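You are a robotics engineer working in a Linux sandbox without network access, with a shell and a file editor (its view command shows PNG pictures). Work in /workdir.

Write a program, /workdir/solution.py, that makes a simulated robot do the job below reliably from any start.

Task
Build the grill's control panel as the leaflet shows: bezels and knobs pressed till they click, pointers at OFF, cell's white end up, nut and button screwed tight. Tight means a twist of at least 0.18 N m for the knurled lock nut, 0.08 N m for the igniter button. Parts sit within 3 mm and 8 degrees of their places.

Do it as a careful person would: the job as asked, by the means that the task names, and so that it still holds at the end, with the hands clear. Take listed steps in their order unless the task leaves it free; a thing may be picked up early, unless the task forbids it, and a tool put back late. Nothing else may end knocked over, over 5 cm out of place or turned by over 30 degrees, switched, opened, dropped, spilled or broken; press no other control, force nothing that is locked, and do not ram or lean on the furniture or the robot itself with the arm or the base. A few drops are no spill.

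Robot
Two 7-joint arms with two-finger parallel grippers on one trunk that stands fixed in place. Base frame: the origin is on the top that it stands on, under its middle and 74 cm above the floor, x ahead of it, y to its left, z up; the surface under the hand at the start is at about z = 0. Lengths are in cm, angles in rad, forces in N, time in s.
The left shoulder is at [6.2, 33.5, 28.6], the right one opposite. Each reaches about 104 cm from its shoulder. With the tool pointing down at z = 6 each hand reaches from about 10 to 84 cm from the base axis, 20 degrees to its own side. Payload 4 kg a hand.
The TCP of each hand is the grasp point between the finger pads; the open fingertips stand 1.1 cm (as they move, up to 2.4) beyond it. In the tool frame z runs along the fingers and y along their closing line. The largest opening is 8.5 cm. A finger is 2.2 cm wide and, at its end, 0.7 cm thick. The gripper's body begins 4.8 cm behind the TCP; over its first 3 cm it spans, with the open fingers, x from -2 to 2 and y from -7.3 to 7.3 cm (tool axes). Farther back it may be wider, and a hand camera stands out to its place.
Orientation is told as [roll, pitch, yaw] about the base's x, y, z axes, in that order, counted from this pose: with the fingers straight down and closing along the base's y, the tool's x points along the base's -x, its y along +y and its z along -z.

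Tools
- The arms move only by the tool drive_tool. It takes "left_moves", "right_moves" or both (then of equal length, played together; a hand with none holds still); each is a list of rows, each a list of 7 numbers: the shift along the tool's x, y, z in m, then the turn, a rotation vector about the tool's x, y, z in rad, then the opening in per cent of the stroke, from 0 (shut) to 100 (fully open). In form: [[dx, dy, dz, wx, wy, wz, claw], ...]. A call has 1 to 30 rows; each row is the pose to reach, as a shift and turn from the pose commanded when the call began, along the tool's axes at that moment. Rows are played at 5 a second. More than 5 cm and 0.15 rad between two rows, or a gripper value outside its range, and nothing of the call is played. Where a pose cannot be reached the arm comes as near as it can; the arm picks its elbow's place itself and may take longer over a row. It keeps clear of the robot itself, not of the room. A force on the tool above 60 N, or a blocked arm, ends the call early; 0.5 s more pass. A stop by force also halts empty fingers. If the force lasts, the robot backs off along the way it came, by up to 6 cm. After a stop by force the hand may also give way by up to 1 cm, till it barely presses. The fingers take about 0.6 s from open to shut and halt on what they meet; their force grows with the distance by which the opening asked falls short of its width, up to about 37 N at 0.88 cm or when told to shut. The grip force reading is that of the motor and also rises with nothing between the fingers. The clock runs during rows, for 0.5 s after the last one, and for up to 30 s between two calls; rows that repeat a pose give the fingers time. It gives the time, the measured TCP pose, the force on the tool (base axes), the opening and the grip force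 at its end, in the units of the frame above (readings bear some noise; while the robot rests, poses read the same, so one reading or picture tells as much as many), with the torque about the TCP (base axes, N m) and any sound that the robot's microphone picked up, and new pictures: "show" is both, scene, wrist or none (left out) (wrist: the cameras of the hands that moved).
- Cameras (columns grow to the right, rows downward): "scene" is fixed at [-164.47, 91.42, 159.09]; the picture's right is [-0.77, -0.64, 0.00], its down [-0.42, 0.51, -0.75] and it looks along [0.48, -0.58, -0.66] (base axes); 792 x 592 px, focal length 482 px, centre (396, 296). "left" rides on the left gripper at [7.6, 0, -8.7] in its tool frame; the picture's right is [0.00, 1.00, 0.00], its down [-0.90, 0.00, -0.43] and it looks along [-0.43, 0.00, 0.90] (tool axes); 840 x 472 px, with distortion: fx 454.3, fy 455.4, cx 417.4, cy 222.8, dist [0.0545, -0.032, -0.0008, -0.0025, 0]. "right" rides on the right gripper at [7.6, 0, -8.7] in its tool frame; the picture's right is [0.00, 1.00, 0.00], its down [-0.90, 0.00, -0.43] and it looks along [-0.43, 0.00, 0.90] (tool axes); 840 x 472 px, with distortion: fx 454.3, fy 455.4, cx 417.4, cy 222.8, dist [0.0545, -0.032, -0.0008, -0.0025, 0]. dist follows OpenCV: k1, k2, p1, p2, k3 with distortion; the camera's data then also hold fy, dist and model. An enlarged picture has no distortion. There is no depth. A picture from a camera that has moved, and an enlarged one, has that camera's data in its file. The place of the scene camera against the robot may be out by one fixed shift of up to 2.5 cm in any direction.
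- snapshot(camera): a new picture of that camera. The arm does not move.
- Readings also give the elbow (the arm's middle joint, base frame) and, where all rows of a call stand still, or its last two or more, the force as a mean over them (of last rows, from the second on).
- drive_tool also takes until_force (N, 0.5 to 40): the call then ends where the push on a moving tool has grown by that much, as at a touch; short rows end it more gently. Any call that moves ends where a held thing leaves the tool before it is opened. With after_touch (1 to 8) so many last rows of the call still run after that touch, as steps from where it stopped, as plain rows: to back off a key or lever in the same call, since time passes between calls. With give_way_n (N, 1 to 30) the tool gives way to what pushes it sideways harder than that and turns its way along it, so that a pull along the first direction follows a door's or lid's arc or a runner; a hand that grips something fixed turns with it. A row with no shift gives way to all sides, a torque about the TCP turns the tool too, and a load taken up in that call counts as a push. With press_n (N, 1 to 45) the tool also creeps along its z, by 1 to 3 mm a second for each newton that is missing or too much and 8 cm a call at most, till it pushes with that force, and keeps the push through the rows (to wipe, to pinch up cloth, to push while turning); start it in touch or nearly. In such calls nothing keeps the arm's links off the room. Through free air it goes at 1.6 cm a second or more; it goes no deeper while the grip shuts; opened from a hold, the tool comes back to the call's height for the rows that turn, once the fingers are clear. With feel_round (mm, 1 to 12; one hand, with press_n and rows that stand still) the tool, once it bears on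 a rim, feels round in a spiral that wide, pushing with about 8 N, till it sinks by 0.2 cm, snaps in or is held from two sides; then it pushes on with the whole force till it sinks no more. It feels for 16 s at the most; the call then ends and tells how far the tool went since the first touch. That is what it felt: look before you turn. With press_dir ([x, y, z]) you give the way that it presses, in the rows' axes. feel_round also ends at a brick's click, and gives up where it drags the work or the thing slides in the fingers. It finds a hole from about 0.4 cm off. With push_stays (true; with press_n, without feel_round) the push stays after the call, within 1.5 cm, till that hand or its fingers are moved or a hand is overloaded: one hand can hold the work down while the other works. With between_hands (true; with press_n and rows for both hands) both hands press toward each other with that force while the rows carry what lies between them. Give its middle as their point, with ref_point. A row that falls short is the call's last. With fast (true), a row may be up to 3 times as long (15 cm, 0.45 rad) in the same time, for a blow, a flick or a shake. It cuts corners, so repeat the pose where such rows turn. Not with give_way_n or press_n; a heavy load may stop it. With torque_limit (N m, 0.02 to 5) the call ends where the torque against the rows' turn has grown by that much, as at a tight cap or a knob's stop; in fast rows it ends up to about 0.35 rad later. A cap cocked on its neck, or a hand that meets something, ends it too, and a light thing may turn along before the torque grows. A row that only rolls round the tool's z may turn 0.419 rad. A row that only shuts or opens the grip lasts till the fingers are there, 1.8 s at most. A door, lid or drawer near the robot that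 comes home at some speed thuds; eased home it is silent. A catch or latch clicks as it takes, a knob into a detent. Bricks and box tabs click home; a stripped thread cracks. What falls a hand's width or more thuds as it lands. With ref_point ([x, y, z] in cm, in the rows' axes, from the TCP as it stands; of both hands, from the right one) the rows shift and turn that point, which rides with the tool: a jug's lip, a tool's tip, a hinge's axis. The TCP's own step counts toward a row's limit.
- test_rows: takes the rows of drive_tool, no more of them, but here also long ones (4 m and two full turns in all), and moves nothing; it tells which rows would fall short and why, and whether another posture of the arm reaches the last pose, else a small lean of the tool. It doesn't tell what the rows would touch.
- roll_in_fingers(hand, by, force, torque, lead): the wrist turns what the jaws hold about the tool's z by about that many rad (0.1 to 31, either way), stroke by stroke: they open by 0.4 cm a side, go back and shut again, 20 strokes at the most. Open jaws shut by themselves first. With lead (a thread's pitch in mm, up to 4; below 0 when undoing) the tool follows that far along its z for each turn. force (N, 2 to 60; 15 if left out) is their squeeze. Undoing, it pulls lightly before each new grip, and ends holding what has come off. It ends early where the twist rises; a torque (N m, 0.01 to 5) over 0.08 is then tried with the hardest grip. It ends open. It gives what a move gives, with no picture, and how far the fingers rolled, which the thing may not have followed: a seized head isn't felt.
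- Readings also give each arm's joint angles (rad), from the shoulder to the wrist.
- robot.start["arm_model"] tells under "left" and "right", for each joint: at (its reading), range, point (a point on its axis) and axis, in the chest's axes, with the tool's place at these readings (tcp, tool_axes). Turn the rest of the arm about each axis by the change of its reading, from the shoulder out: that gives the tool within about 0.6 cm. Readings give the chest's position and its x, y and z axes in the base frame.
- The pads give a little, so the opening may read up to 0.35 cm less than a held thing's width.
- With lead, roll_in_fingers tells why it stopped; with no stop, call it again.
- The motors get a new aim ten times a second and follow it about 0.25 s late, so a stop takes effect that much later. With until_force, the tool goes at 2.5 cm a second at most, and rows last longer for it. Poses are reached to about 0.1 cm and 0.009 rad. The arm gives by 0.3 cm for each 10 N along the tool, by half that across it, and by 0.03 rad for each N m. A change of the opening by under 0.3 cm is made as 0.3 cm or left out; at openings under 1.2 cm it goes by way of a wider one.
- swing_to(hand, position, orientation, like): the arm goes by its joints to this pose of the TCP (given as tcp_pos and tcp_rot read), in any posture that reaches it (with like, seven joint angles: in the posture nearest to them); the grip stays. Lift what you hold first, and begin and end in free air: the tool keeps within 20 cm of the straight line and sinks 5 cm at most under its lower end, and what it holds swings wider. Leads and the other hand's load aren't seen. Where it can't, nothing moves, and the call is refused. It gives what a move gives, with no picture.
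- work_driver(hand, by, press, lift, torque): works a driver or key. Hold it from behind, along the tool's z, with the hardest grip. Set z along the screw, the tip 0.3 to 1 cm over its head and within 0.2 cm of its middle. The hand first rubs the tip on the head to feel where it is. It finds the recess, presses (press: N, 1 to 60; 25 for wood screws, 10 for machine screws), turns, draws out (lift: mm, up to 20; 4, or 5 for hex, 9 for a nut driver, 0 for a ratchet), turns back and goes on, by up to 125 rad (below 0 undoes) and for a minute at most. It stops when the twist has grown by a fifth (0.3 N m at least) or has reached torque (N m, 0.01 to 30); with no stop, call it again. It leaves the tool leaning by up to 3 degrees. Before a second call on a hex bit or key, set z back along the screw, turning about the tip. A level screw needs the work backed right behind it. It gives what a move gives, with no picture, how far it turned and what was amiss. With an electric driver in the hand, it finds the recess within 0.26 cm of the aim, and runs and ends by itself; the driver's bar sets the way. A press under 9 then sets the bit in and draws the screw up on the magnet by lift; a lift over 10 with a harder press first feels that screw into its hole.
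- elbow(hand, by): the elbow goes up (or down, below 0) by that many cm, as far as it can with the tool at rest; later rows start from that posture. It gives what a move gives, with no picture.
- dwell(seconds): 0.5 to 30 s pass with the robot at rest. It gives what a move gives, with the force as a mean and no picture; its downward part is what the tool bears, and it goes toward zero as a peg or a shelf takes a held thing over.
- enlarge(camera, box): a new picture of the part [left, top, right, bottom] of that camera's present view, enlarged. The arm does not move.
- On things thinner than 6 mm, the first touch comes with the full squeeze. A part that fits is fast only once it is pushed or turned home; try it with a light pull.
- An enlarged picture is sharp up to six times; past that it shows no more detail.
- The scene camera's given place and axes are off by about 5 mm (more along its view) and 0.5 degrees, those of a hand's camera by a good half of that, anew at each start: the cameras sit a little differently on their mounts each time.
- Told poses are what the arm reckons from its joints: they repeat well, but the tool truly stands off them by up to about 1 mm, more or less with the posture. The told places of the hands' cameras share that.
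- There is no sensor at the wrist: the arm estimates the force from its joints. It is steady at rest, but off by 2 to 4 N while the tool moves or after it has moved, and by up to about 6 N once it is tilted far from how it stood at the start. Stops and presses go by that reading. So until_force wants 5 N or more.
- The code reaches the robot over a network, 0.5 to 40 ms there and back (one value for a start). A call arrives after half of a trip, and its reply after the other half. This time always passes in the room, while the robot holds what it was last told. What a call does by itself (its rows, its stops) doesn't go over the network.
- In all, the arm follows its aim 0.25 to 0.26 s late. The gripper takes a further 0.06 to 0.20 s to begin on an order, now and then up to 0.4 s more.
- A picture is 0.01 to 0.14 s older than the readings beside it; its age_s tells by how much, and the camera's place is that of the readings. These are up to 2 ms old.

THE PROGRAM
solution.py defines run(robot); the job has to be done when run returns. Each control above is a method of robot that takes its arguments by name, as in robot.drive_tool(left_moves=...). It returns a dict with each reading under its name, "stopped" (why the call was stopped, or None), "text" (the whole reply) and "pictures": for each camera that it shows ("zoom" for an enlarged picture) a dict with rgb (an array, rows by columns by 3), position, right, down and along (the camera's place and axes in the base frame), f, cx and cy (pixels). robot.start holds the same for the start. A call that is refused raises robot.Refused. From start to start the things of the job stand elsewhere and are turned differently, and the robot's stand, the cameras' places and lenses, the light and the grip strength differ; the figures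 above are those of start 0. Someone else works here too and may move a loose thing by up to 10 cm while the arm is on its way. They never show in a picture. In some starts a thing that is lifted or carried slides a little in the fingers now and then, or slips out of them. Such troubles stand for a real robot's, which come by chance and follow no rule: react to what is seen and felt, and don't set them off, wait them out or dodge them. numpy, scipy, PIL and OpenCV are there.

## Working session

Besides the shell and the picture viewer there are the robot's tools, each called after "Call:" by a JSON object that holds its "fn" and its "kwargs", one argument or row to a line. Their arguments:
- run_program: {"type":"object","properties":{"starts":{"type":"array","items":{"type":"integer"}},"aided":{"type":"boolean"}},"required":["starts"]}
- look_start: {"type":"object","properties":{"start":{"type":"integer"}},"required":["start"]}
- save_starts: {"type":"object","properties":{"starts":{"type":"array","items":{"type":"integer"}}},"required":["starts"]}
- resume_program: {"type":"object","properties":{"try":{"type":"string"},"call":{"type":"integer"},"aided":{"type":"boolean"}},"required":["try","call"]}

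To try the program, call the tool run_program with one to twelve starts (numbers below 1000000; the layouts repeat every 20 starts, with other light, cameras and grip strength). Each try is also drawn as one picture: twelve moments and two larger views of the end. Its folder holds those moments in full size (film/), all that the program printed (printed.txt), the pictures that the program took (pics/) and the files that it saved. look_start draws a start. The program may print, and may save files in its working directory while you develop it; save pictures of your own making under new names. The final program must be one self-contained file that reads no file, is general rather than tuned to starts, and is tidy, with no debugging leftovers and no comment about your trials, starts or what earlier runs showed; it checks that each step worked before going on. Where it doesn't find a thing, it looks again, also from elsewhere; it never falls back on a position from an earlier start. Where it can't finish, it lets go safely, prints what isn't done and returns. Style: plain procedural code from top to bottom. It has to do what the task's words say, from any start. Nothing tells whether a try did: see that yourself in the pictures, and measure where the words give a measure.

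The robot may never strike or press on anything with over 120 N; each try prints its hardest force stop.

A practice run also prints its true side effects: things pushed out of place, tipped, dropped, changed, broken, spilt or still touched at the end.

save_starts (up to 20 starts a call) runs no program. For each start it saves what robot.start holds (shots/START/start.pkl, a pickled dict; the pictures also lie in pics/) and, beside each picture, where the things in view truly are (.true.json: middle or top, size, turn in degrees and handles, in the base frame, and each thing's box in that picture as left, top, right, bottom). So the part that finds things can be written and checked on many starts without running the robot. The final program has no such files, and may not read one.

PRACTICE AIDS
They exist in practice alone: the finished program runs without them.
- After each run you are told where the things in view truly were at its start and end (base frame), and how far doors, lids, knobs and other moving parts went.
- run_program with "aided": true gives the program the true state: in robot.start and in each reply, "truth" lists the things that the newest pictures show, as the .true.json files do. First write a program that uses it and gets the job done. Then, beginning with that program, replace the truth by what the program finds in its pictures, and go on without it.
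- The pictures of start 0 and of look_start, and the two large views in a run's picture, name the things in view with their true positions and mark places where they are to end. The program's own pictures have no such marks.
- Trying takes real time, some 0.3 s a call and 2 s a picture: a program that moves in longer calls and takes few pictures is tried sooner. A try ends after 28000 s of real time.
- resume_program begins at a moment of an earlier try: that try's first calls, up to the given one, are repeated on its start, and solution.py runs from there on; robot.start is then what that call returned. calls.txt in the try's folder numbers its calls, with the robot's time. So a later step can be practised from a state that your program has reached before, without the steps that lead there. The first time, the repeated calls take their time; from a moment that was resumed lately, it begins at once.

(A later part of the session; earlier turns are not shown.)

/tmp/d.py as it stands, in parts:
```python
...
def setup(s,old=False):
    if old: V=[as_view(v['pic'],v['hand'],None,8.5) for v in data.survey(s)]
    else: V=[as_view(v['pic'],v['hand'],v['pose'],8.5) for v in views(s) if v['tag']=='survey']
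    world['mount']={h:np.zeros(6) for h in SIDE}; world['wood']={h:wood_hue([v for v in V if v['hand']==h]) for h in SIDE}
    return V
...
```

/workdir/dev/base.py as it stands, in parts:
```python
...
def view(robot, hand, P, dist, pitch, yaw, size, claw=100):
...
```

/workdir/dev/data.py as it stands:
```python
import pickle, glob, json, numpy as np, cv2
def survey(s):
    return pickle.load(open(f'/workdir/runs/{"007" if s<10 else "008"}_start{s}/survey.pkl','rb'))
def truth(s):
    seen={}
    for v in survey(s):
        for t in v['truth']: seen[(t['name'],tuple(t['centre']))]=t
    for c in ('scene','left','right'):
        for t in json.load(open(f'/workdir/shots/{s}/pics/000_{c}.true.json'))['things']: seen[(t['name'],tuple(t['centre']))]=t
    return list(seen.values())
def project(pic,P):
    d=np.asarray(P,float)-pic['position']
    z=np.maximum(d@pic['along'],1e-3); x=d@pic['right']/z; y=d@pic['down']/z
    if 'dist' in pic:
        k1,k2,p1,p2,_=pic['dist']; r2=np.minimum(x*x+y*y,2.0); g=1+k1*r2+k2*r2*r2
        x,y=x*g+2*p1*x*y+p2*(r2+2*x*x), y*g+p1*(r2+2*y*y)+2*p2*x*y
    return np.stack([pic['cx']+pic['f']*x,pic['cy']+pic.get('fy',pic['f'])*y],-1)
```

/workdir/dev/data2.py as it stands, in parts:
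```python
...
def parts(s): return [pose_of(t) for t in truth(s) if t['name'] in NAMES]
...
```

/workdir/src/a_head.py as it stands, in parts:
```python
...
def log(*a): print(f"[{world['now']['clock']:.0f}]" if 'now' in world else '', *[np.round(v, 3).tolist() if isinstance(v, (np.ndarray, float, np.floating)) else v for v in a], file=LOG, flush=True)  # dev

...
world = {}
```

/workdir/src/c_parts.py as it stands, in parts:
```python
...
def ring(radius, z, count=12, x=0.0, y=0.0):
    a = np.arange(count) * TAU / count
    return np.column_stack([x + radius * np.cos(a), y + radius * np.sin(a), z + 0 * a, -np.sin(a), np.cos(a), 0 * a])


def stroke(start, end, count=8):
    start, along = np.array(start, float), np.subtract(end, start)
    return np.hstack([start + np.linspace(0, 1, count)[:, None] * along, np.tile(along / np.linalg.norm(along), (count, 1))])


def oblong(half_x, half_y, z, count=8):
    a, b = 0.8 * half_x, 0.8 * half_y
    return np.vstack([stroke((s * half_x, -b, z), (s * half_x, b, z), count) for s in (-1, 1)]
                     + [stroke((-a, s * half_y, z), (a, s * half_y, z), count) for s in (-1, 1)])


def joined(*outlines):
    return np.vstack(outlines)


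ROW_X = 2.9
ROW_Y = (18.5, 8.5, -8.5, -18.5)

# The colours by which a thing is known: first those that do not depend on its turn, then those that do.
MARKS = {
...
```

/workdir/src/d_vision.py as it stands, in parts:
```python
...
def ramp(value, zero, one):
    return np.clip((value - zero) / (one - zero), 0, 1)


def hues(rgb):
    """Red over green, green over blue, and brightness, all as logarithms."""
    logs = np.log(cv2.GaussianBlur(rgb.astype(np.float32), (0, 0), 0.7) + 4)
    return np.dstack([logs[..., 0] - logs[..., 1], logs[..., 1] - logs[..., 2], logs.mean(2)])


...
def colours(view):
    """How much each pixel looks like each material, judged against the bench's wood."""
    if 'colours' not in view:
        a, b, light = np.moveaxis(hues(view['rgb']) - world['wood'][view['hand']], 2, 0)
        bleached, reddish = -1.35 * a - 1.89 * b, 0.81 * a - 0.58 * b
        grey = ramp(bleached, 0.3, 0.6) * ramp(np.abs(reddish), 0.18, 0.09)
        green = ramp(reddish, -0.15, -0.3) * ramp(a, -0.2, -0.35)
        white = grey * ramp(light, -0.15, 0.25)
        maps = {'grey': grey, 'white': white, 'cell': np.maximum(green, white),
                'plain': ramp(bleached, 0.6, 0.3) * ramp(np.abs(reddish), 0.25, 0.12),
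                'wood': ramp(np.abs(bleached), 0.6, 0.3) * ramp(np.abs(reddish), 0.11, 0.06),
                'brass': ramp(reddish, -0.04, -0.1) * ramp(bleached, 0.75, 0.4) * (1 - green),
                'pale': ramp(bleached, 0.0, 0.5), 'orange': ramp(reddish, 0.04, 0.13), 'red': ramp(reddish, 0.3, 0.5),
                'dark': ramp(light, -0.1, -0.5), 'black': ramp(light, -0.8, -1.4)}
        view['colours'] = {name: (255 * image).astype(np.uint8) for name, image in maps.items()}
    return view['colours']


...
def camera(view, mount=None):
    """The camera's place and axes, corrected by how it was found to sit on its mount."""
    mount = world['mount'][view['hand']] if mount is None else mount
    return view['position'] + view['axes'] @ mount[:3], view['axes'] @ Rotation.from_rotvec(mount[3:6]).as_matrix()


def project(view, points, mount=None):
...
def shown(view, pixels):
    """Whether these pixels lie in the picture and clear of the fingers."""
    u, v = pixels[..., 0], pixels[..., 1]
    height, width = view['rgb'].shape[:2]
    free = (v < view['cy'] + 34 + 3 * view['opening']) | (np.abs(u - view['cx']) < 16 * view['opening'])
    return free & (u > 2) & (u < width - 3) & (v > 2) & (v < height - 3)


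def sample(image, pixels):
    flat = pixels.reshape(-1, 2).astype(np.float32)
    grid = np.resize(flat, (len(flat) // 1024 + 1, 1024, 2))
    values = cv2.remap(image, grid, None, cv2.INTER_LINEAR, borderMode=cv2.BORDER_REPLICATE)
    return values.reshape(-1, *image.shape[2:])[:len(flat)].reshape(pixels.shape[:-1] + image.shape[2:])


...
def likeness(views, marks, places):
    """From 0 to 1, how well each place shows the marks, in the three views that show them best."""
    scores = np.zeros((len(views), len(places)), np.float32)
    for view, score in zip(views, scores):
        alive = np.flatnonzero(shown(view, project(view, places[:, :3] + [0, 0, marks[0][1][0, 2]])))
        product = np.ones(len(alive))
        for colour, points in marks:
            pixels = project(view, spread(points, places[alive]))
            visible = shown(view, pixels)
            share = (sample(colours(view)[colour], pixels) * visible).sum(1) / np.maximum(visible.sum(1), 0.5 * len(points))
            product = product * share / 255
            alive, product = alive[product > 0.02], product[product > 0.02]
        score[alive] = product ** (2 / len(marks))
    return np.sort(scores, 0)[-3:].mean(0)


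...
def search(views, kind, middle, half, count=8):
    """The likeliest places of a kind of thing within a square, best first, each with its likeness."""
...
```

```bash
cd /workdir; cat > /tmp/e.py <<'E'
import sys; sys.path.insert(0,'/tmp')
from d import *
def crops(V,x,y,z,n=5,half=4.5):
    out=[]
    for v in V:
        uv=project(v,np.array([[x,y,z]]))
        if shown(v,uv)[0]:
            r=half*v['f']/np.linalg.norm(v['position']-[x,y,z]); M=np.array([[75/r,0,75-uv[0,0]*75/r],[0,75/r,75-uv[0,1]*75/r]])
            out.append((np.linalg.norm((v['position']-[x,y,z])[:2]),cv2.warpAffine(v['rgb'][...,::-1],M,(150,150),flags=cv2.INTER_CUBIC)))
    out=[o[1] for o in sorted(out,key=lambda o:o[0])][:n]
    return np.hstack(out+[np.zeros((150,150,3),np.uint8)]*(n-len(out)))
if __name__=='__main__':
  rows=[]
  for s in (17,22,27,29,30):
    V=setup(s)
    for k,x,y,a in parts(s):
        if k=='knob' or (s==27 and k in('valve','module')):
            pl=np.array([[x,y,0,a]]); sc=likeness(V,MARKS[k][0]+MARKS[k][1],pl)[0]; r=likeness(V,MARKS[k][0],pl)[0]
            F=search(V,k,(x,y,0),3,1)
            if sc<0.55 or not F or np.hypot(*(F[0][1][:2]-[x,y]))>.5:
                print(s,k,round(x,1),round(y,1),round(sc,2),round(r,2),[(round(f[0],2),np.round(f[1]-pl[0],1)) for f in F]); rows.append(crops(V,x,y,3))
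  for s,x,y in((22,43,49),(29,43,59),(32,50,1),(30,44,-19)):
    rows.append(crops(setup(s),x,y,5))
  if len(rows)%2: rows.append(rows[0]*0)
  cv2.imwrite('/tmp/a.png',np.vstack([np.hstack(rows[i:i+2]) for i in range(0,len(rows),2)]))
E
python3 /tmp/e.py
```

```text
17 knob 1.7 -23.2 0.34 0.5 [(0.55, array([ 0.5, -0.2,  0. ,  6.4]))]
22 knob 12.4 -72.1 0.05 0.9 [(0.85, array([0.2, 0.4, 0. , 6.2]))]
22 knob 22.0 -72.2 0.26 0.9 [(0.83, array([0.1, 0.2, 0. , 6.3]))]
22 knob 58.5 -64.8 0.49 0.67 [(0.54, array([ 0. ,  0. ,  0. , -0.2]))]
27 valve 67.7 27.2 0.23 0.18 [(0.26, array([-0.2,  0.2,  0. ,  6.4]))]
27 knob 34.9 -47.4 0.18 0.74 [(0.79, array([ 0. ,  0.3,  0. , 12.7]))]
27 knob 42.6 -44.5 0.12 0.72 [(0.88, array([ 0.1,  0.5,  0. , -0. ]))]
27 knob 59.1 -42.7 0.39 0.55 [(0.53, array([-0.1,  0.5,  0. , 12.5]))]
29 knob 5.8 -45.0 0.0 0.77 [(0.3, array([-0.2,  0.3,  0. , -0.1]))]
29 knob 22.1 -55.5 0.43 0.89 [(0.91, array([-0.2,  0. ,  0. , -0.1]))]
29 knob 33.2 -60.3 0.54 0.86 [(0.87, array([-0.3,  0.3,  0. ,  0.1]))]
29 knob 42.4 -59.6 0.27 0.93 [(0.72, array([-0.3,  0.3,  0. ,  0.1]))]
30 knob 11.4 -17.5 0.36 0.71 [(0.9, array([-0.5,  0.5,  0. , -0.1]))]
30 knob 21.7 -30.2 0.0 0.6 [(0.92, array([-0.4,  0.6,  0. ,  0.1]))]
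30 knob 34.6 -34.4 0.0 0.77 [(0.86, array([-0.3,  0.8,  0. , -0. ]))]
30 knob 52.1 -34.2 0.0 0.67 [(0.72, array([-0.2,  0.4,  0. ,  6.4]))]
```

View /tmp/a.png

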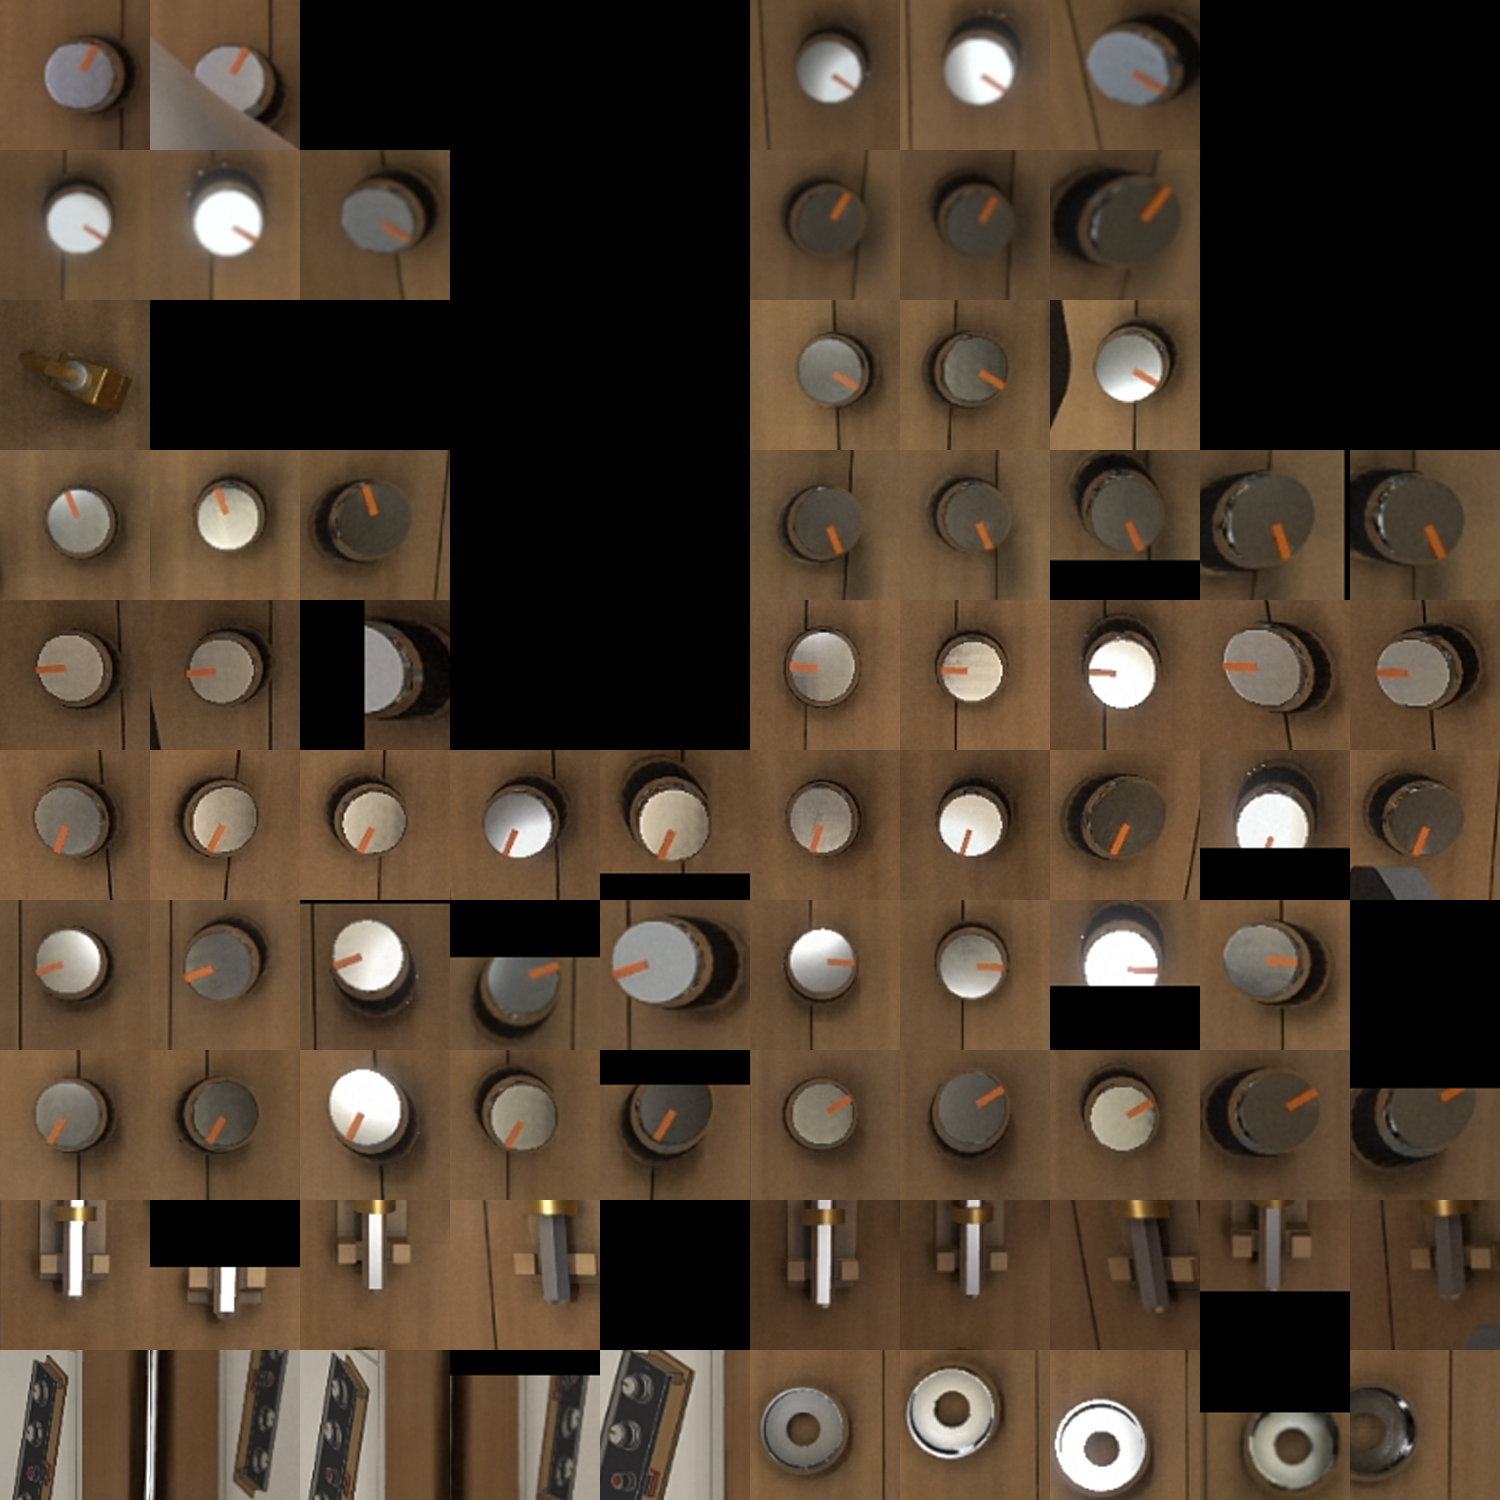

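```bash
cd /workdir; python3 - <<'E'
s=open('src/c_parts.py').read()
i=s.index('# The colours by which')
s=s[:i]+'''# A thing is known by its marks: a colour, where it shows, and the share of those points that is enough.
# The first list does not depend on how the thing is turned, the second does.
MARKS = {
    'jig': ([('orange', joined(ring(1.7, 2.6), ring(2.3, 2.6)), 0.5), ('plain', ring(0.6, 1.8), 0.6)],
            [('orange', oblong(1.65, 2.27, 2.6, 4), 0.9), ('grey', stroke((ROW_X, -7, 3.2), (ROW_X, 7, 3.2)), 1),
             ('plain', stroke((ROW_X + 2, -7, 2), (ROW_X + 2, 7, 2)), 0.7),
             ('dark', joined(*[ring(0.15, 3.2, 4, ROW_X, y) for y in ROW_Y[1:3]]), 1)]),
    'panel': ([('grey', ring(1.6, 1.5), 1), ('plain', ring(0.5, 1.4), 1), ('grey', ring(2.3, 1.5), 1)],
              [('plain', joined(*[ring(1.1, 1.4, 8, ROW_X, y) for y in ROW_Y[1:3]]), 1),
               ('grey', joined(*[ring(2.1, 1.5, 8, ROW_X, y) for y in ROW_Y[1:3]]), 1),
               ('grey', stroke((ROW_X, -5, 1.5), (ROW_X, 5, 1.5)), 1)]),
    'valve': ([('brass', ring(1.05, 3.2), 0.7), ('pale', ring(0.6, 4.0), 0.7),
               ('brass', stroke((0, 0, 5.2), (0, 0, 6.3), 3), 0.9)],
              [('brass', stroke((1.7, 0, 2.4), (3.3, 0, 2.4), 5), 1),
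               ('wood', joined(*[stroke((2.2, y, 2.4), (3.4, y, 2.4), 3) for y in (-1.1, 1.1)]), 0.8)]),
    'module': ([('black', ring(0.4, 7.4, 6), 1), ('grey', ring(1.25, 4.8), 1), ('plain', ring(3.6, 2.4), 0.6)],
               [('grey', oblong(1.15, 1.75, 4.8, 4), 1), ('plain', oblong(1.8, 2.4, 4.8, 4), 0.9)]),
    'nut': ([('grey', ring(1.38, 0.9), 1), ('plain', ring(0.45, 0.5, 6), 1), ('plain', ring(2.2, 0.5), 1)], []),
    'cell': ([('white', ring(0.4, 5.0, 6), 1), ('green', stroke((0, 0, 0.3), (0, 0, 2), 4), 0.6),
              ('plain', ring(1.3, 5.0), 0.7)], []),
    'button': ([('red', ring(0.6, 2.5, 6), 1), ('dark', ring(1.3, 1.7), 0.8), ('plain', ring(2.2, 1.0), 0.8)], []),
    'bezel': ([('grey', ring(1.5, 0.6), 1), ('plain', ring(0.5, 0.3, 6), 1), ('plain', ring(3.4, 0.6), 1),
               ('grey', ring(2.15, 0.7), 1)], []),
    'knob': ([('grey', joined(ring(0.3, 3.2, 6), ring(1.6, 3.2)), 0.9), ('orange', ring(1.3, 3.2, 32), 0.04),
              ('plain', ring(3.0, 2.0), 0.8)],
             [('orange', stroke((0.8, 0, 3.2), (1.6, 0, 3.2), 4), 0.9)]),
}
'''
open('src/c_parts.py','w').write(s)
s=open('src/d_vision.py').read()
s=s.replace("for colour, points in marks:","for colour, points, enough in marks:").replace("product = product * share / 255","product = product * np.minimum(share / (255 * enough), 1)")
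s=s.replace("""        white = grey * ramp(light, -0.15, 0.25)
        maps = {'grey': grey, 'white': white, 'cell': np.maximum(green, white),""","""        maps = {'grey': grey, 'white': grey * ramp(light, -0.3, 0.1), 'green': green,""")
s=s.replace("green = ramp(reddish, -0.15, -0.3) * ramp(a, -0.2, -0.35)","green = ramp(reddish, -0.12, -0.22) * ramp(a, -0.18, -0.3)")
s=s.replace("in the three views that","in the two views that").replace("np.sort(scores, 0)[-3:].mean(0)","np.sort(scores, 0)[-2:].mean(0)")
s=s.replace("count=8):","count=10):")
s+='''

def stereo_points(view, others):
    """Points that stand clear of the bench, found by matching one view against its neighbours height by height."""
    def flat(view):
        lens = np.array([[view['f'], 0, view['cx']], [0, view['fy'], view['cy']], [0, 0, 1]])
        small = lens / [[3], [3], [1]]
        size = (view['rgb'].shape[1] // 3, view['rgb'].shape[0] // 3)
        pixels = np.dstack(cv2.initUndistortRectifyMap(lens, np.array(view['dist']), None, small, size, cv2.CV_32FC1))
        image = sample(np.log(cv2.GaussianBlur(view['rgb'].astype(np.float32), (0, 0), 1.6) + 10), pixels)
        position, axes = camera(view)
        return image - cv2.blur(image, (9, 9)), shown(view, pixels).astype(np.float32), position, axes @ np.linalg.inv(small)

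    def local(image):
        return cv2.blur(cv2.transform(image, np.ones((1, 3))), (7, 7))

    image, valid, position, rays = flat(view)
    others = [flat(other) for other in others]
    size, energy = valid.shape[::-1], local(image * image)
    heights = np.arange(0, 29, 0.4)
    match = np.zeros((len(heights), len(others), *valid.shape), np.float32)
    for k, z in enumerate(heights):
        for j, (image2, valid2, position2, rays2) in enumerate(others):
            warp = np.linalg.inv(rays2) @ (rays + np.outer(position - position2, rays[2]) / (z - position[2]))
            moved, seen = (cv2.warpPerspective(a, warp, size, flags=cv2.INTER_LINEAR | cv2.WARP_INVERSE_MAP) for a in (image2, valid2))
            match[k, j] = 2 * local(image * moved) / (energy + local(moved * moved) + 0.002) * (cv2.blur(seen, (7, 7)) > 0.99)
    match = np.sort(match, 1)[:, -2:].mean(1)
    best = match.argmax(0)
    rival = np.where(np.abs(np.arange(len(heights))[:, None, None] - best) > 4, match, 0).max(0)
    v, u = np.nonzero((match.max(0) > np.maximum(0.6, rival + 0.15)) & (heights[best] > 1.5) & (cv2.blur(valid, (7, 7)) > 0.99))
    directions = np.column_stack([u, v, np.ones(len(u))]) @ rays.T
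    return position + directions * ((heights[best[v, u]] - position[2]) / directions[:, 2])[:, None]
'''
open('src/d_vision.py','w').write(s)
E
cat > /tmp/m.py <<'E'
import sys; sys.path.insert(0,'/tmp')
from d import *
ims=[]
for s in map(int,sys.argv[1:]):
    V=setup(s); t=time.time(); votes=np.zeros((100,180,30),int)
    for v in V:
        o=sorted([w for w in V if w is not v],key=lambda w:np.linalg.norm(w['position']-v['position']))[:6]
        P=stereo_points(v,o); I=np.round(P+[20,90,0]).astype(int); I=I[(I>=0).all(1)&(I<votes.shape).all(1)]
        g=np.zeros(votes.shape,bool); g[tuple(I.T)]=True
        if v is V[0]: G=[]
        G.append(g); votes+=ndimage.binary_dilation(g)
    occ=np.any(G,0)&(votes>=2)
    H=(occ*np.arange(30)).max(2)
    print(s,time.time()-t)
    im=cv2.applyColorMap((H*8.7).astype(np.uint8),cv2.COLORMAP_JET); im[H==0]=0
    im=cv2.resize(im[::-1,::-1],None,fx=4.5,fy=4.5,interpolation=cv2.INTER_NEAREST)
    for k,x,y,a in parts(s): cv2.putText(im,k[0],(int((89.5-y)*4.5)-4,int((79.5-x)*4.5)+4),0,.45,(255,255,255))
    im[:2]=255; im[:,:2]=255; ims.append(im)
cv2.imwrite('/tmp/a.png',np.vstack([np.hstack(ims[i:i+2]) for i in range(0,len(ims),2)]))
E
(python3 /tmp/d.py new 14 17 22 27 29 30 32 > /tmp/o1 2>&1 & python3 /tmp/m.py 14 22 27 30; wait); cat /tmp/o1
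```

```text
14 19.012914896011353
22 17.469691276550293
27 16.968868017196655
30 17.93520212173462
14 16s jig  / 0.25 0.21 | panel 1.00 / 0.84@36,-5 | valve 1.00 1.00 0.98 0.97 / 0.47@23,-2 | module 1.00 / 0.67@32,-35 | nut 1.00 / 0.56@34,54 | cell 0.95 / 0.26 | button 1.00 / 0.19 | bezel 1.00 1.00 1.00 1.00 / 0.58@40,-35 | knob 1.00 1.00 1.00(yaw-0.21) 1.00(yaw-0.42) / 0.88@19,-13
17 16s jig  / 0.88@22,4 0.60@-9,-4 | panel 1.00 / 0.85@40,20 | valve 1.00 0.98 0.98 0.95 / 0.55@38,74 | module 0.98 / 0.68@36,20 | nut 1.00 / 0.60@4,-13 | cell 1.00 / 0.16 | button 1.00 /  | bezel 1.00 1.00 1.00 1.00 / 0.61@42,-19 | knob 1.00 1.00 1.00(yaw-0.21) 0.96 / 0.91@25,1
22 15s jig  / 1.00@27,-26 0.54@-4,-7 | panel 1.00 / 0.67@45,-8 | valve 1.00 1.00 1.00 0.98 / 0.48@31,-12 | module 1.00 / 0.66@41,-8 | nut 1.00 / 0.53@43,43 | cell 1.00 / 0.46@27,51 | button 1.00 /  | bezel 1.00 1.00 1.00 1.00 / 0.64@48,-48 | knob 0.99 0.87(yaw-0.25) 0.87(yaw-0.44) 0.85 / 0.92@30,-29
27 16s jig  / 1.00@27,-6 0.49@-4,8 | panel 1.00 / 0.84@46,11 | valve 1.00 1.00 1.00 0.50 / 0.37 | module 0.93 / 0.65@40,-26 | nut 1.00 / 0.52@44,69 | cell 1.00 / 0.30 | button 1.00 / 0.17 | bezel 1.00 1.00 1.00 0.99 / 0.50@42,-6 | knob 1.00 1.00 0.98 0.75 / 0.87@29,-3
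29 14s jig  / 1.00@27,-16 0.46@-6,58 | panel 1.00 / 0.73@53,-4 | valve 1.00 1.00 1.00 1.00 / 0.39 | module 0.98 / 0.61@4,3 | nut 1.00 / 0.56@32,-47 | cell 1.00 / 0.24 | button 1.00 / 0.20 | bezel 1.00 1.00 1.00 1.00 / 0.55@49,-40 | knob 1.00 1.00 0.98 MISS / 0.85@29,-13
30 12s jig  / 0.88@27,14 0.51@-6,-7 | panel 1.00 / 0.78@44,4 | valve 1.00(yaw-0.22) 1.00 1.00 1.00 / 0.39 | module 1.00 / 0.70@39,3 | nut 1.00 / 0.59@34,-19 | cell 1.00 /  | button 1.00 / 0.11 | bezel 1.00 1.00 0.99 MISS / 1.00@12,-4 | knob 1.00 1.00 1.00 0.99 / 0.90@30,12
32 11s jig  / 0.62@-9,-4 0.54@-9,-7 | panel 1.00 / 0.70@52,-2 | valve 1.00 1.00 1.00 0.98 / 0.52@38,74 | module 0.99 / 0.68@35,-18 | nut 1.00 / 0.58@36,-30 | cell 1.00 / 0.36 | button 1.00 /  | bezel 1.00 1.00 1.00 0.99 / 0.57@43,-20 | knob 1.00(yaw0.26) 1.00 1.00 0.98(yaw-0.33) / 0.90@25,1
```

View /tmp/a.png

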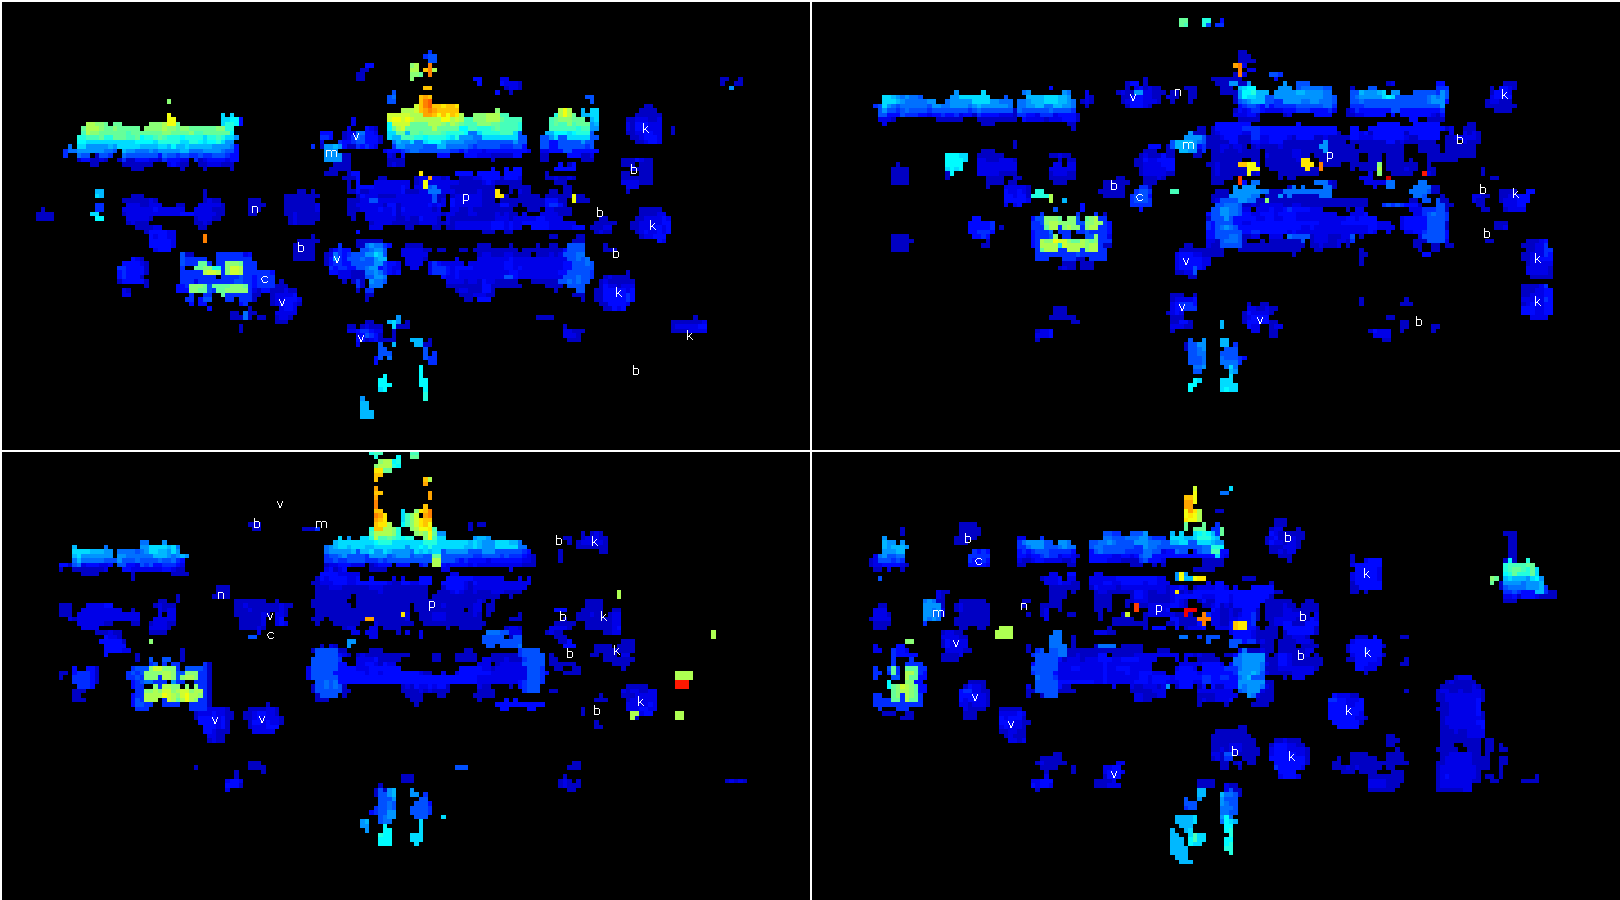

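```bash
cd /workdir; cat > /tmp/h.py <<'E'
import sys; sys.path.insert(0,'/tmp')
from d import *
ims=[]
for s in map(int,sys.argv[1:]):
    V=setup(s); t=time.time()
    grid=np.stack(np.meshgrid(np.arange(-20,80.),np.arange(-90,90.),np.arange(0.5,30),indexing='ij'),-1)
    free=np.zeros(grid.shape[:3],int)
    for v in V:
        bare=cv2.medianBlur(colours(v)['wood'],5); bare=cv2.erode(bare,np.ones((3,3)))
        px=project(v,grid); free+=(sample(bare,px)>200)&shown(v,px)
    H=(np.cumsum(free,2)==0).sum(2)
    occ=free==0; occ=ndimage.binary_opening(occ,np.ones((1,1,2)))
    print(s,time.time()-t)
    im=cv2.applyColorMap((H*8.4).astype(np.uint8),cv2.COLORMAP_JET); im[H==0]=0
    im=cv2.resize(im[::-1,::-1],None,fx=4.5,fy=4.5,interpolation=cv2.INTER_NEAREST)
    for k,x,y,a in parts(s): cv2.putText(im,k[0],(int((89.5-y)*4.5)-4,int((79.5-x)*4.5)+4),0,.45,(255,255,255))
    im[:2]=255; im[:,:2]=255; ims.append(im)
cv2.imwrite('/tmp/a.png',np.vstack([np.hstack(ims[i:i+2]) for i in range(0,len(ims),2)]))
E
python3 /tmp/h.py 14 22 27 30
```

```text
14 0.675482988357544
22 0.6622276306152344
27 0.6684989929199219
30 0.6719527244567871
```

View /tmp/a.png

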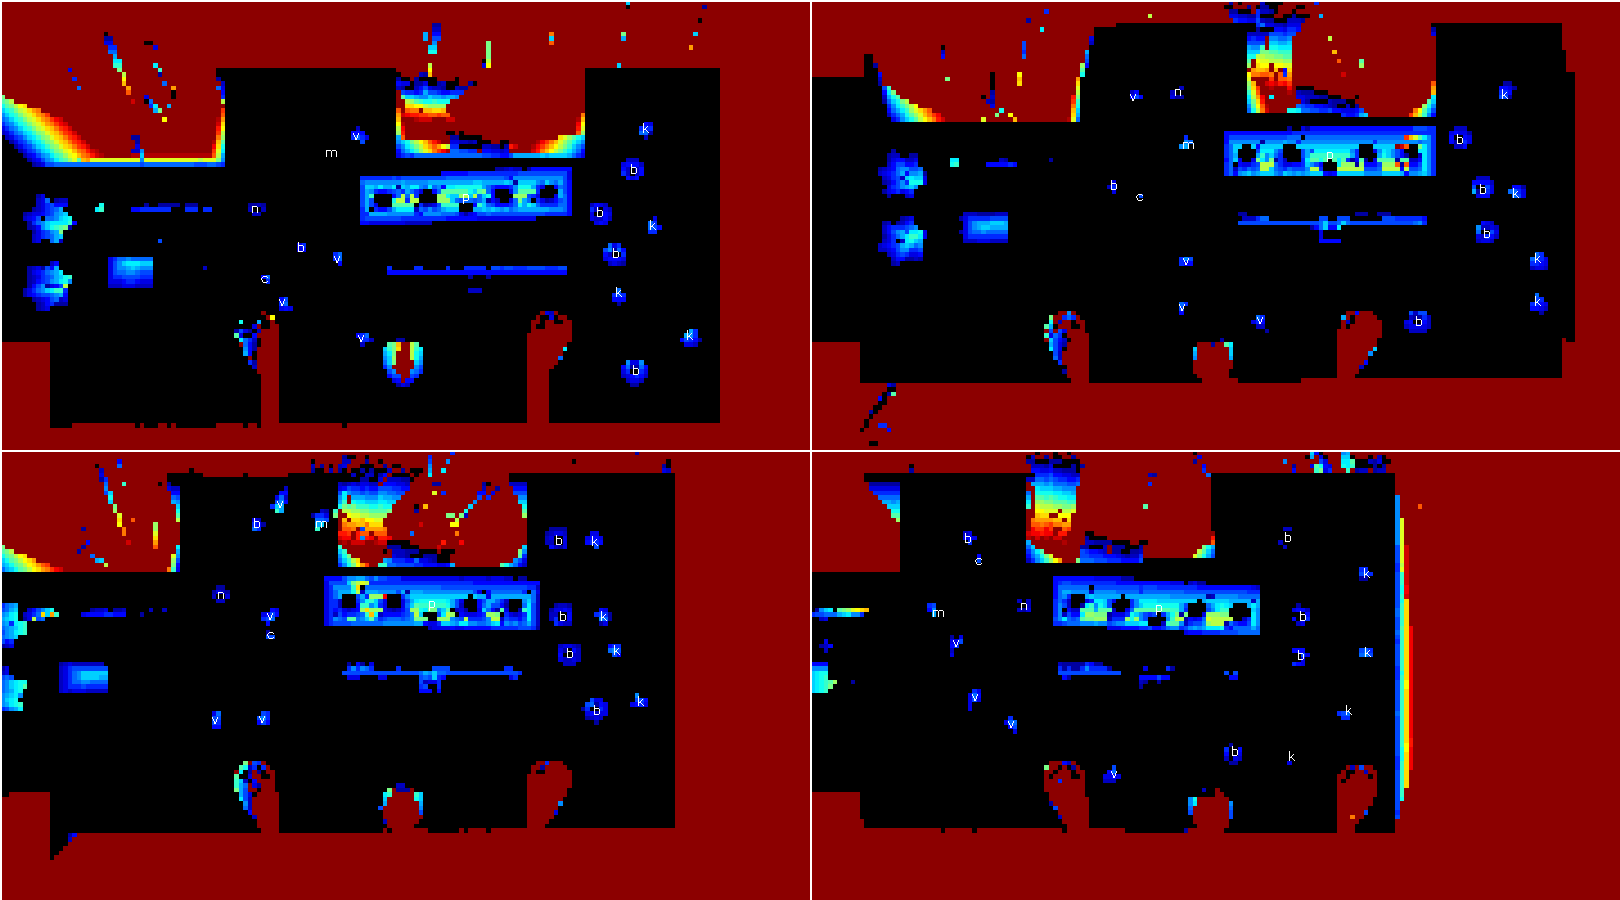

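```bash
cd /workdir; cat > /tmp/h.py <<'E'
import sys; sys.path.insert(0,'/tmp')
from d import *
ims=[]
def bare_of(v):
    h=hues(v['rgb'])-world['wood'][v['hand']]
    light=cv2.morphologyEx(h[...,2],cv2.MORPH_CLOSE,np.ones((5,5)))
    rough=cv2.morphologyEx(cv2.GaussianBlur(light,(0,0),1.0),cv2.MORPH_GRADIENT,np.ones((5,5)))
    b=(cv2.medianBlur(colours(v)['wood'],5)>200)&(rough<0.2)
    n,lab,st,_=cv2.connectedComponentsWithStats(b.astype(np.uint8),connectivity=4)
    return (b&(st[lab,4]>4000)).astype(np.uint8)*255
for s in map(int,sys.argv[1:]):
    V=setup(s); t=time.time()
    grid=np.stack(np.meshgrid(np.arange(-20,80.),np.arange(-90,90.),np.arange(0.5,30),indexing='ij'),-1)
    free=np.zeros(grid.shape[:3],int); seen=free.copy()
    for v in V:
        bare=bare_of(v)
        px=project(v,grid); sh=shown(v,px); free+=(sample(bare,px)>200)&sh; seen+=sh
        if s==14 and v in V[2:4] if False else (s==14 and (v is V[2] or v is V[7])): 
            o=v['rgb'][...,::-1].copy(); o[bare>0]//=3; ims.append(cv2.resize(o,(810,450)))
    occ=(free==0)&(seen>=2)
    H=(occ*np.arange(1,31)).max(2)
    H=(np.cumsum(free,2)==0).sum(2)
    im=cv2.applyColorMap((H*8.4).astype(np.uint8),cv2.COLORMAP_JET); im[H==0]=0
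    im=cv2.resize(im[::-1,::-1],None,fx=4.5,fy=4.5,interpolation=cv2.INTER_NEAREST)
    for k,x,y,a in parts(s): cv2.putText(im,k[0],(int((89.5-y)*4.5)-4,int((79.5-x)*4.5)+4),0,.45,(255,255,255))
    im[:2]=255; im[:,:2]=255; ims.append(im)
cv2.imwrite('/tmp/a.png',np.vstack([np.hstack(ims[i:i+2]) for i in range(0,len(ims),2)]))
E
python3 /tmp/h.py 14 22 27 30
```

```text
(no output)
```

View /tmp/a.png

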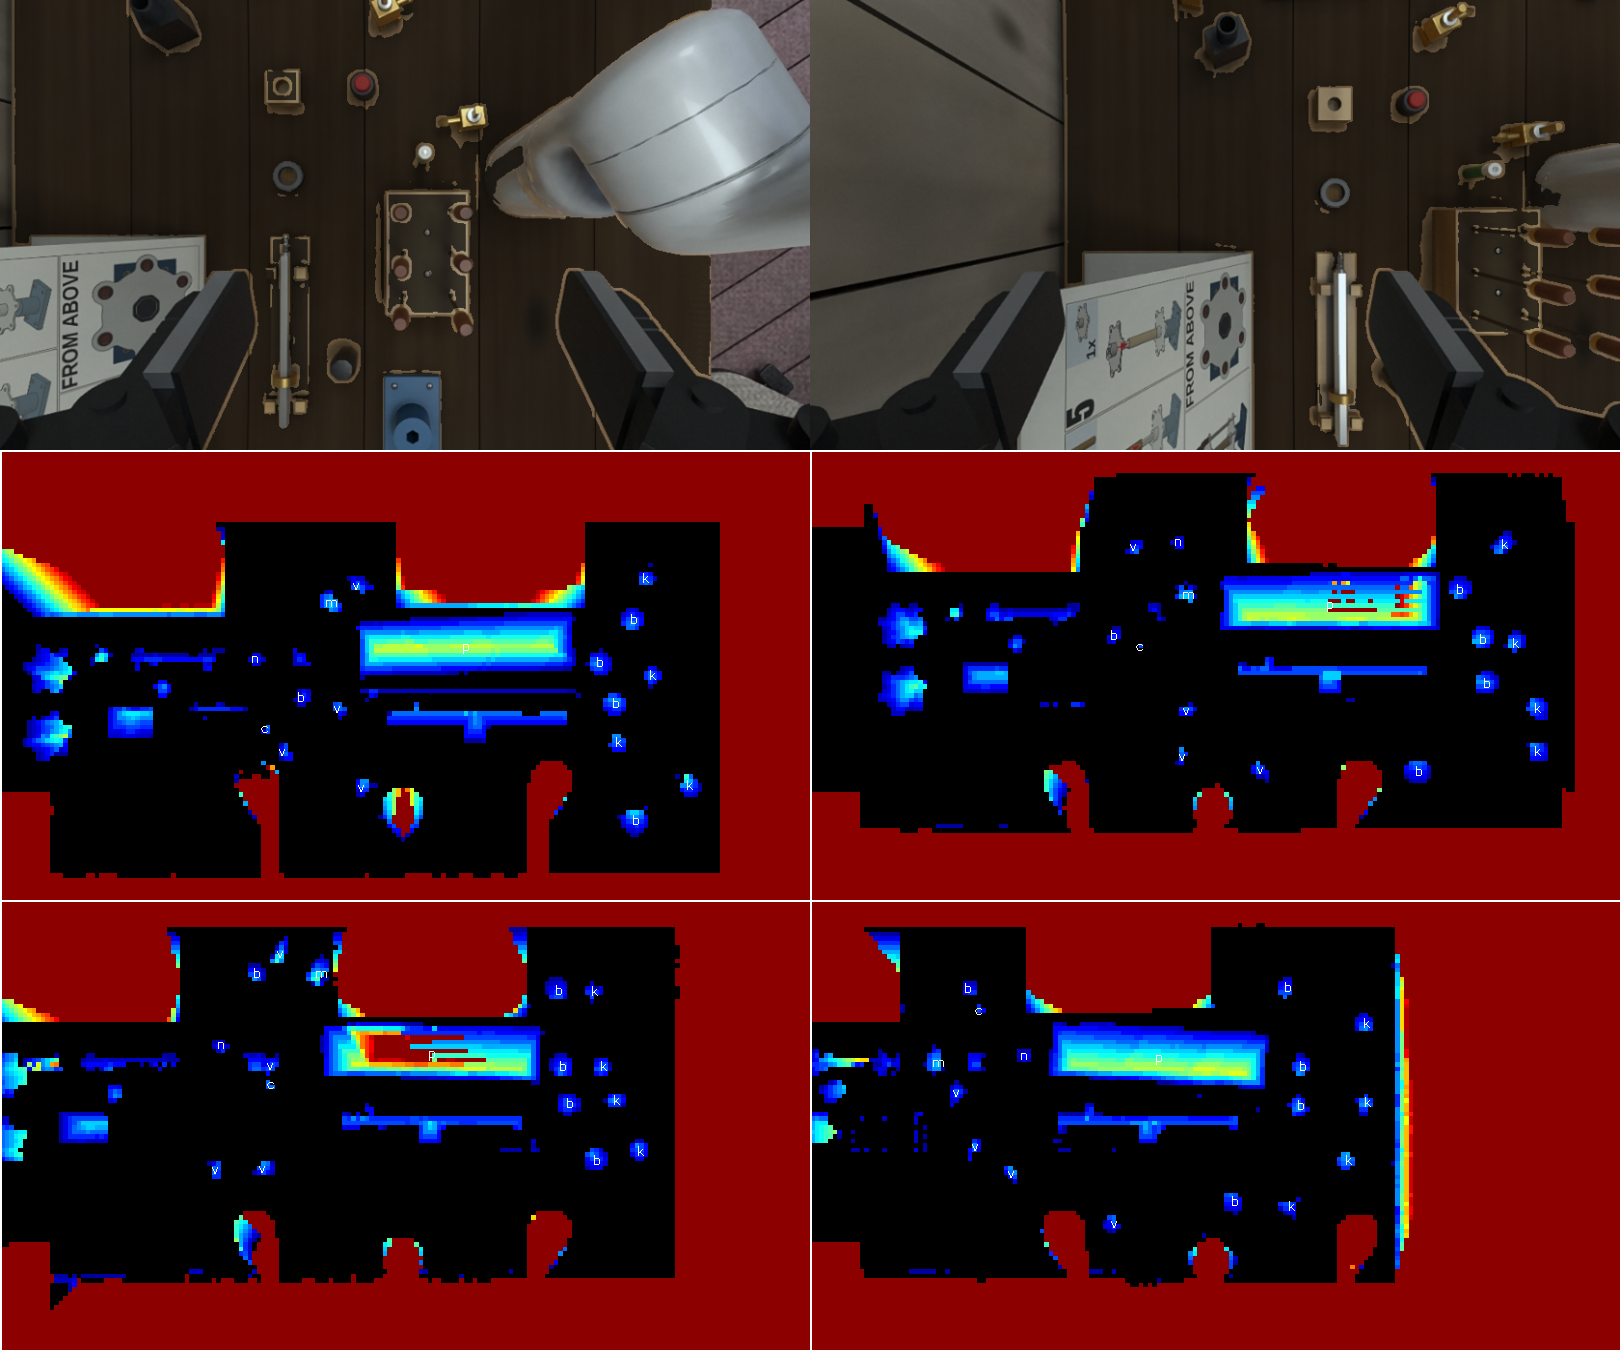

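```bash
cd /workdir; cat > /tmp/h2.py <<'E'
import sys; sys.path.insert(0,'/tmp')
from d import *
ims=[]
def bare_of(v):
    h=hues(v['rgb'])-world['wood'][v['hand']]
    light=cv2.morphologyEx(h[...,2],cv2.MORPH_CLOSE,np.ones((5,5)))
    rough=cv2.morphologyEx(cv2.GaussianBlur(light,(0,0),1.0),cv2.MORPH_GRADIENT,np.ones((5,5)))
    b=(cv2.medianBlur(colours(v)['wood'],5)>200)&(rough<0.2)
    n,lab,st,_=cv2.connectedComponentsWithStats(b.astype(np.uint8),connectivity=4)
    return cv2.erode((b&(st[lab,4]>4000)).astype(np.uint8)*255,np.ones((5,5)))
def draw(H,s):
    im=cv2.applyColorMap((H*8.4).astype(np.uint8),cv2.COLORMAP_JET); im[H==0]=0
    im=cv2.resize(im[::-1,::-1],None,fx=4,fy=4,interpolation=cv2.INTER_NEAREST)
    for k,x,y,a in parts(s): cv2.putText(im,k[0],(int((89.5-y)*4)-4,int((79.5-x)*4)+4),0,.45,(255,255,255))
    im[:2]=255; im[:,:2]=255; ims.append(im)
for s in map(int,sys.argv[1:]):
    V=setup(s); t=time.time()
    grid=np.stack(np.meshgrid(np.arange(-20,80.),np.arange(-90,90.),np.arange(0,30.),indexing='ij'),-1)
    free=np.zeros(grid.shape[:3],int); seen=free.copy(); votes=free.copy(); G=[]
    for v in V:
        px=project(v,grid); sh=shown(v,px); free+=(sample(bare_of(v),px)>200)&sh; seen+=sh
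        o=sorted([w for w in V if w is not v],key=lambda w:np.linalg.norm(w['position']-v['position']))[:6]
        P=stereo_points(v,o); I=np.round(P+[20,90,0]).astype(int); I=I[(I>=0).all(1)&(I<votes.shape).all(1)]
        g=np.zeros(votes.shape,bool); g[tuple(I.T)]=True; G.append(g); votes+=ndimage.binary_dilation(g)
    draw((((free==0)&(seen>=3))*np.arange(30)).max(2),s)
    occ=np.any(G,0)&(votes>=2)&((free==0)|(grid[...,2]<7))
    draw((occ*np.arange(30)).max(2),s)
cv2.imwrite('/tmp/a.png',np.vstack([np.hstack(ims[i:i+2]) for i in range(0,len(ims),2)]))
E
python3 /tmp/h2.py 14 27 30
```

```text
(no output)
```

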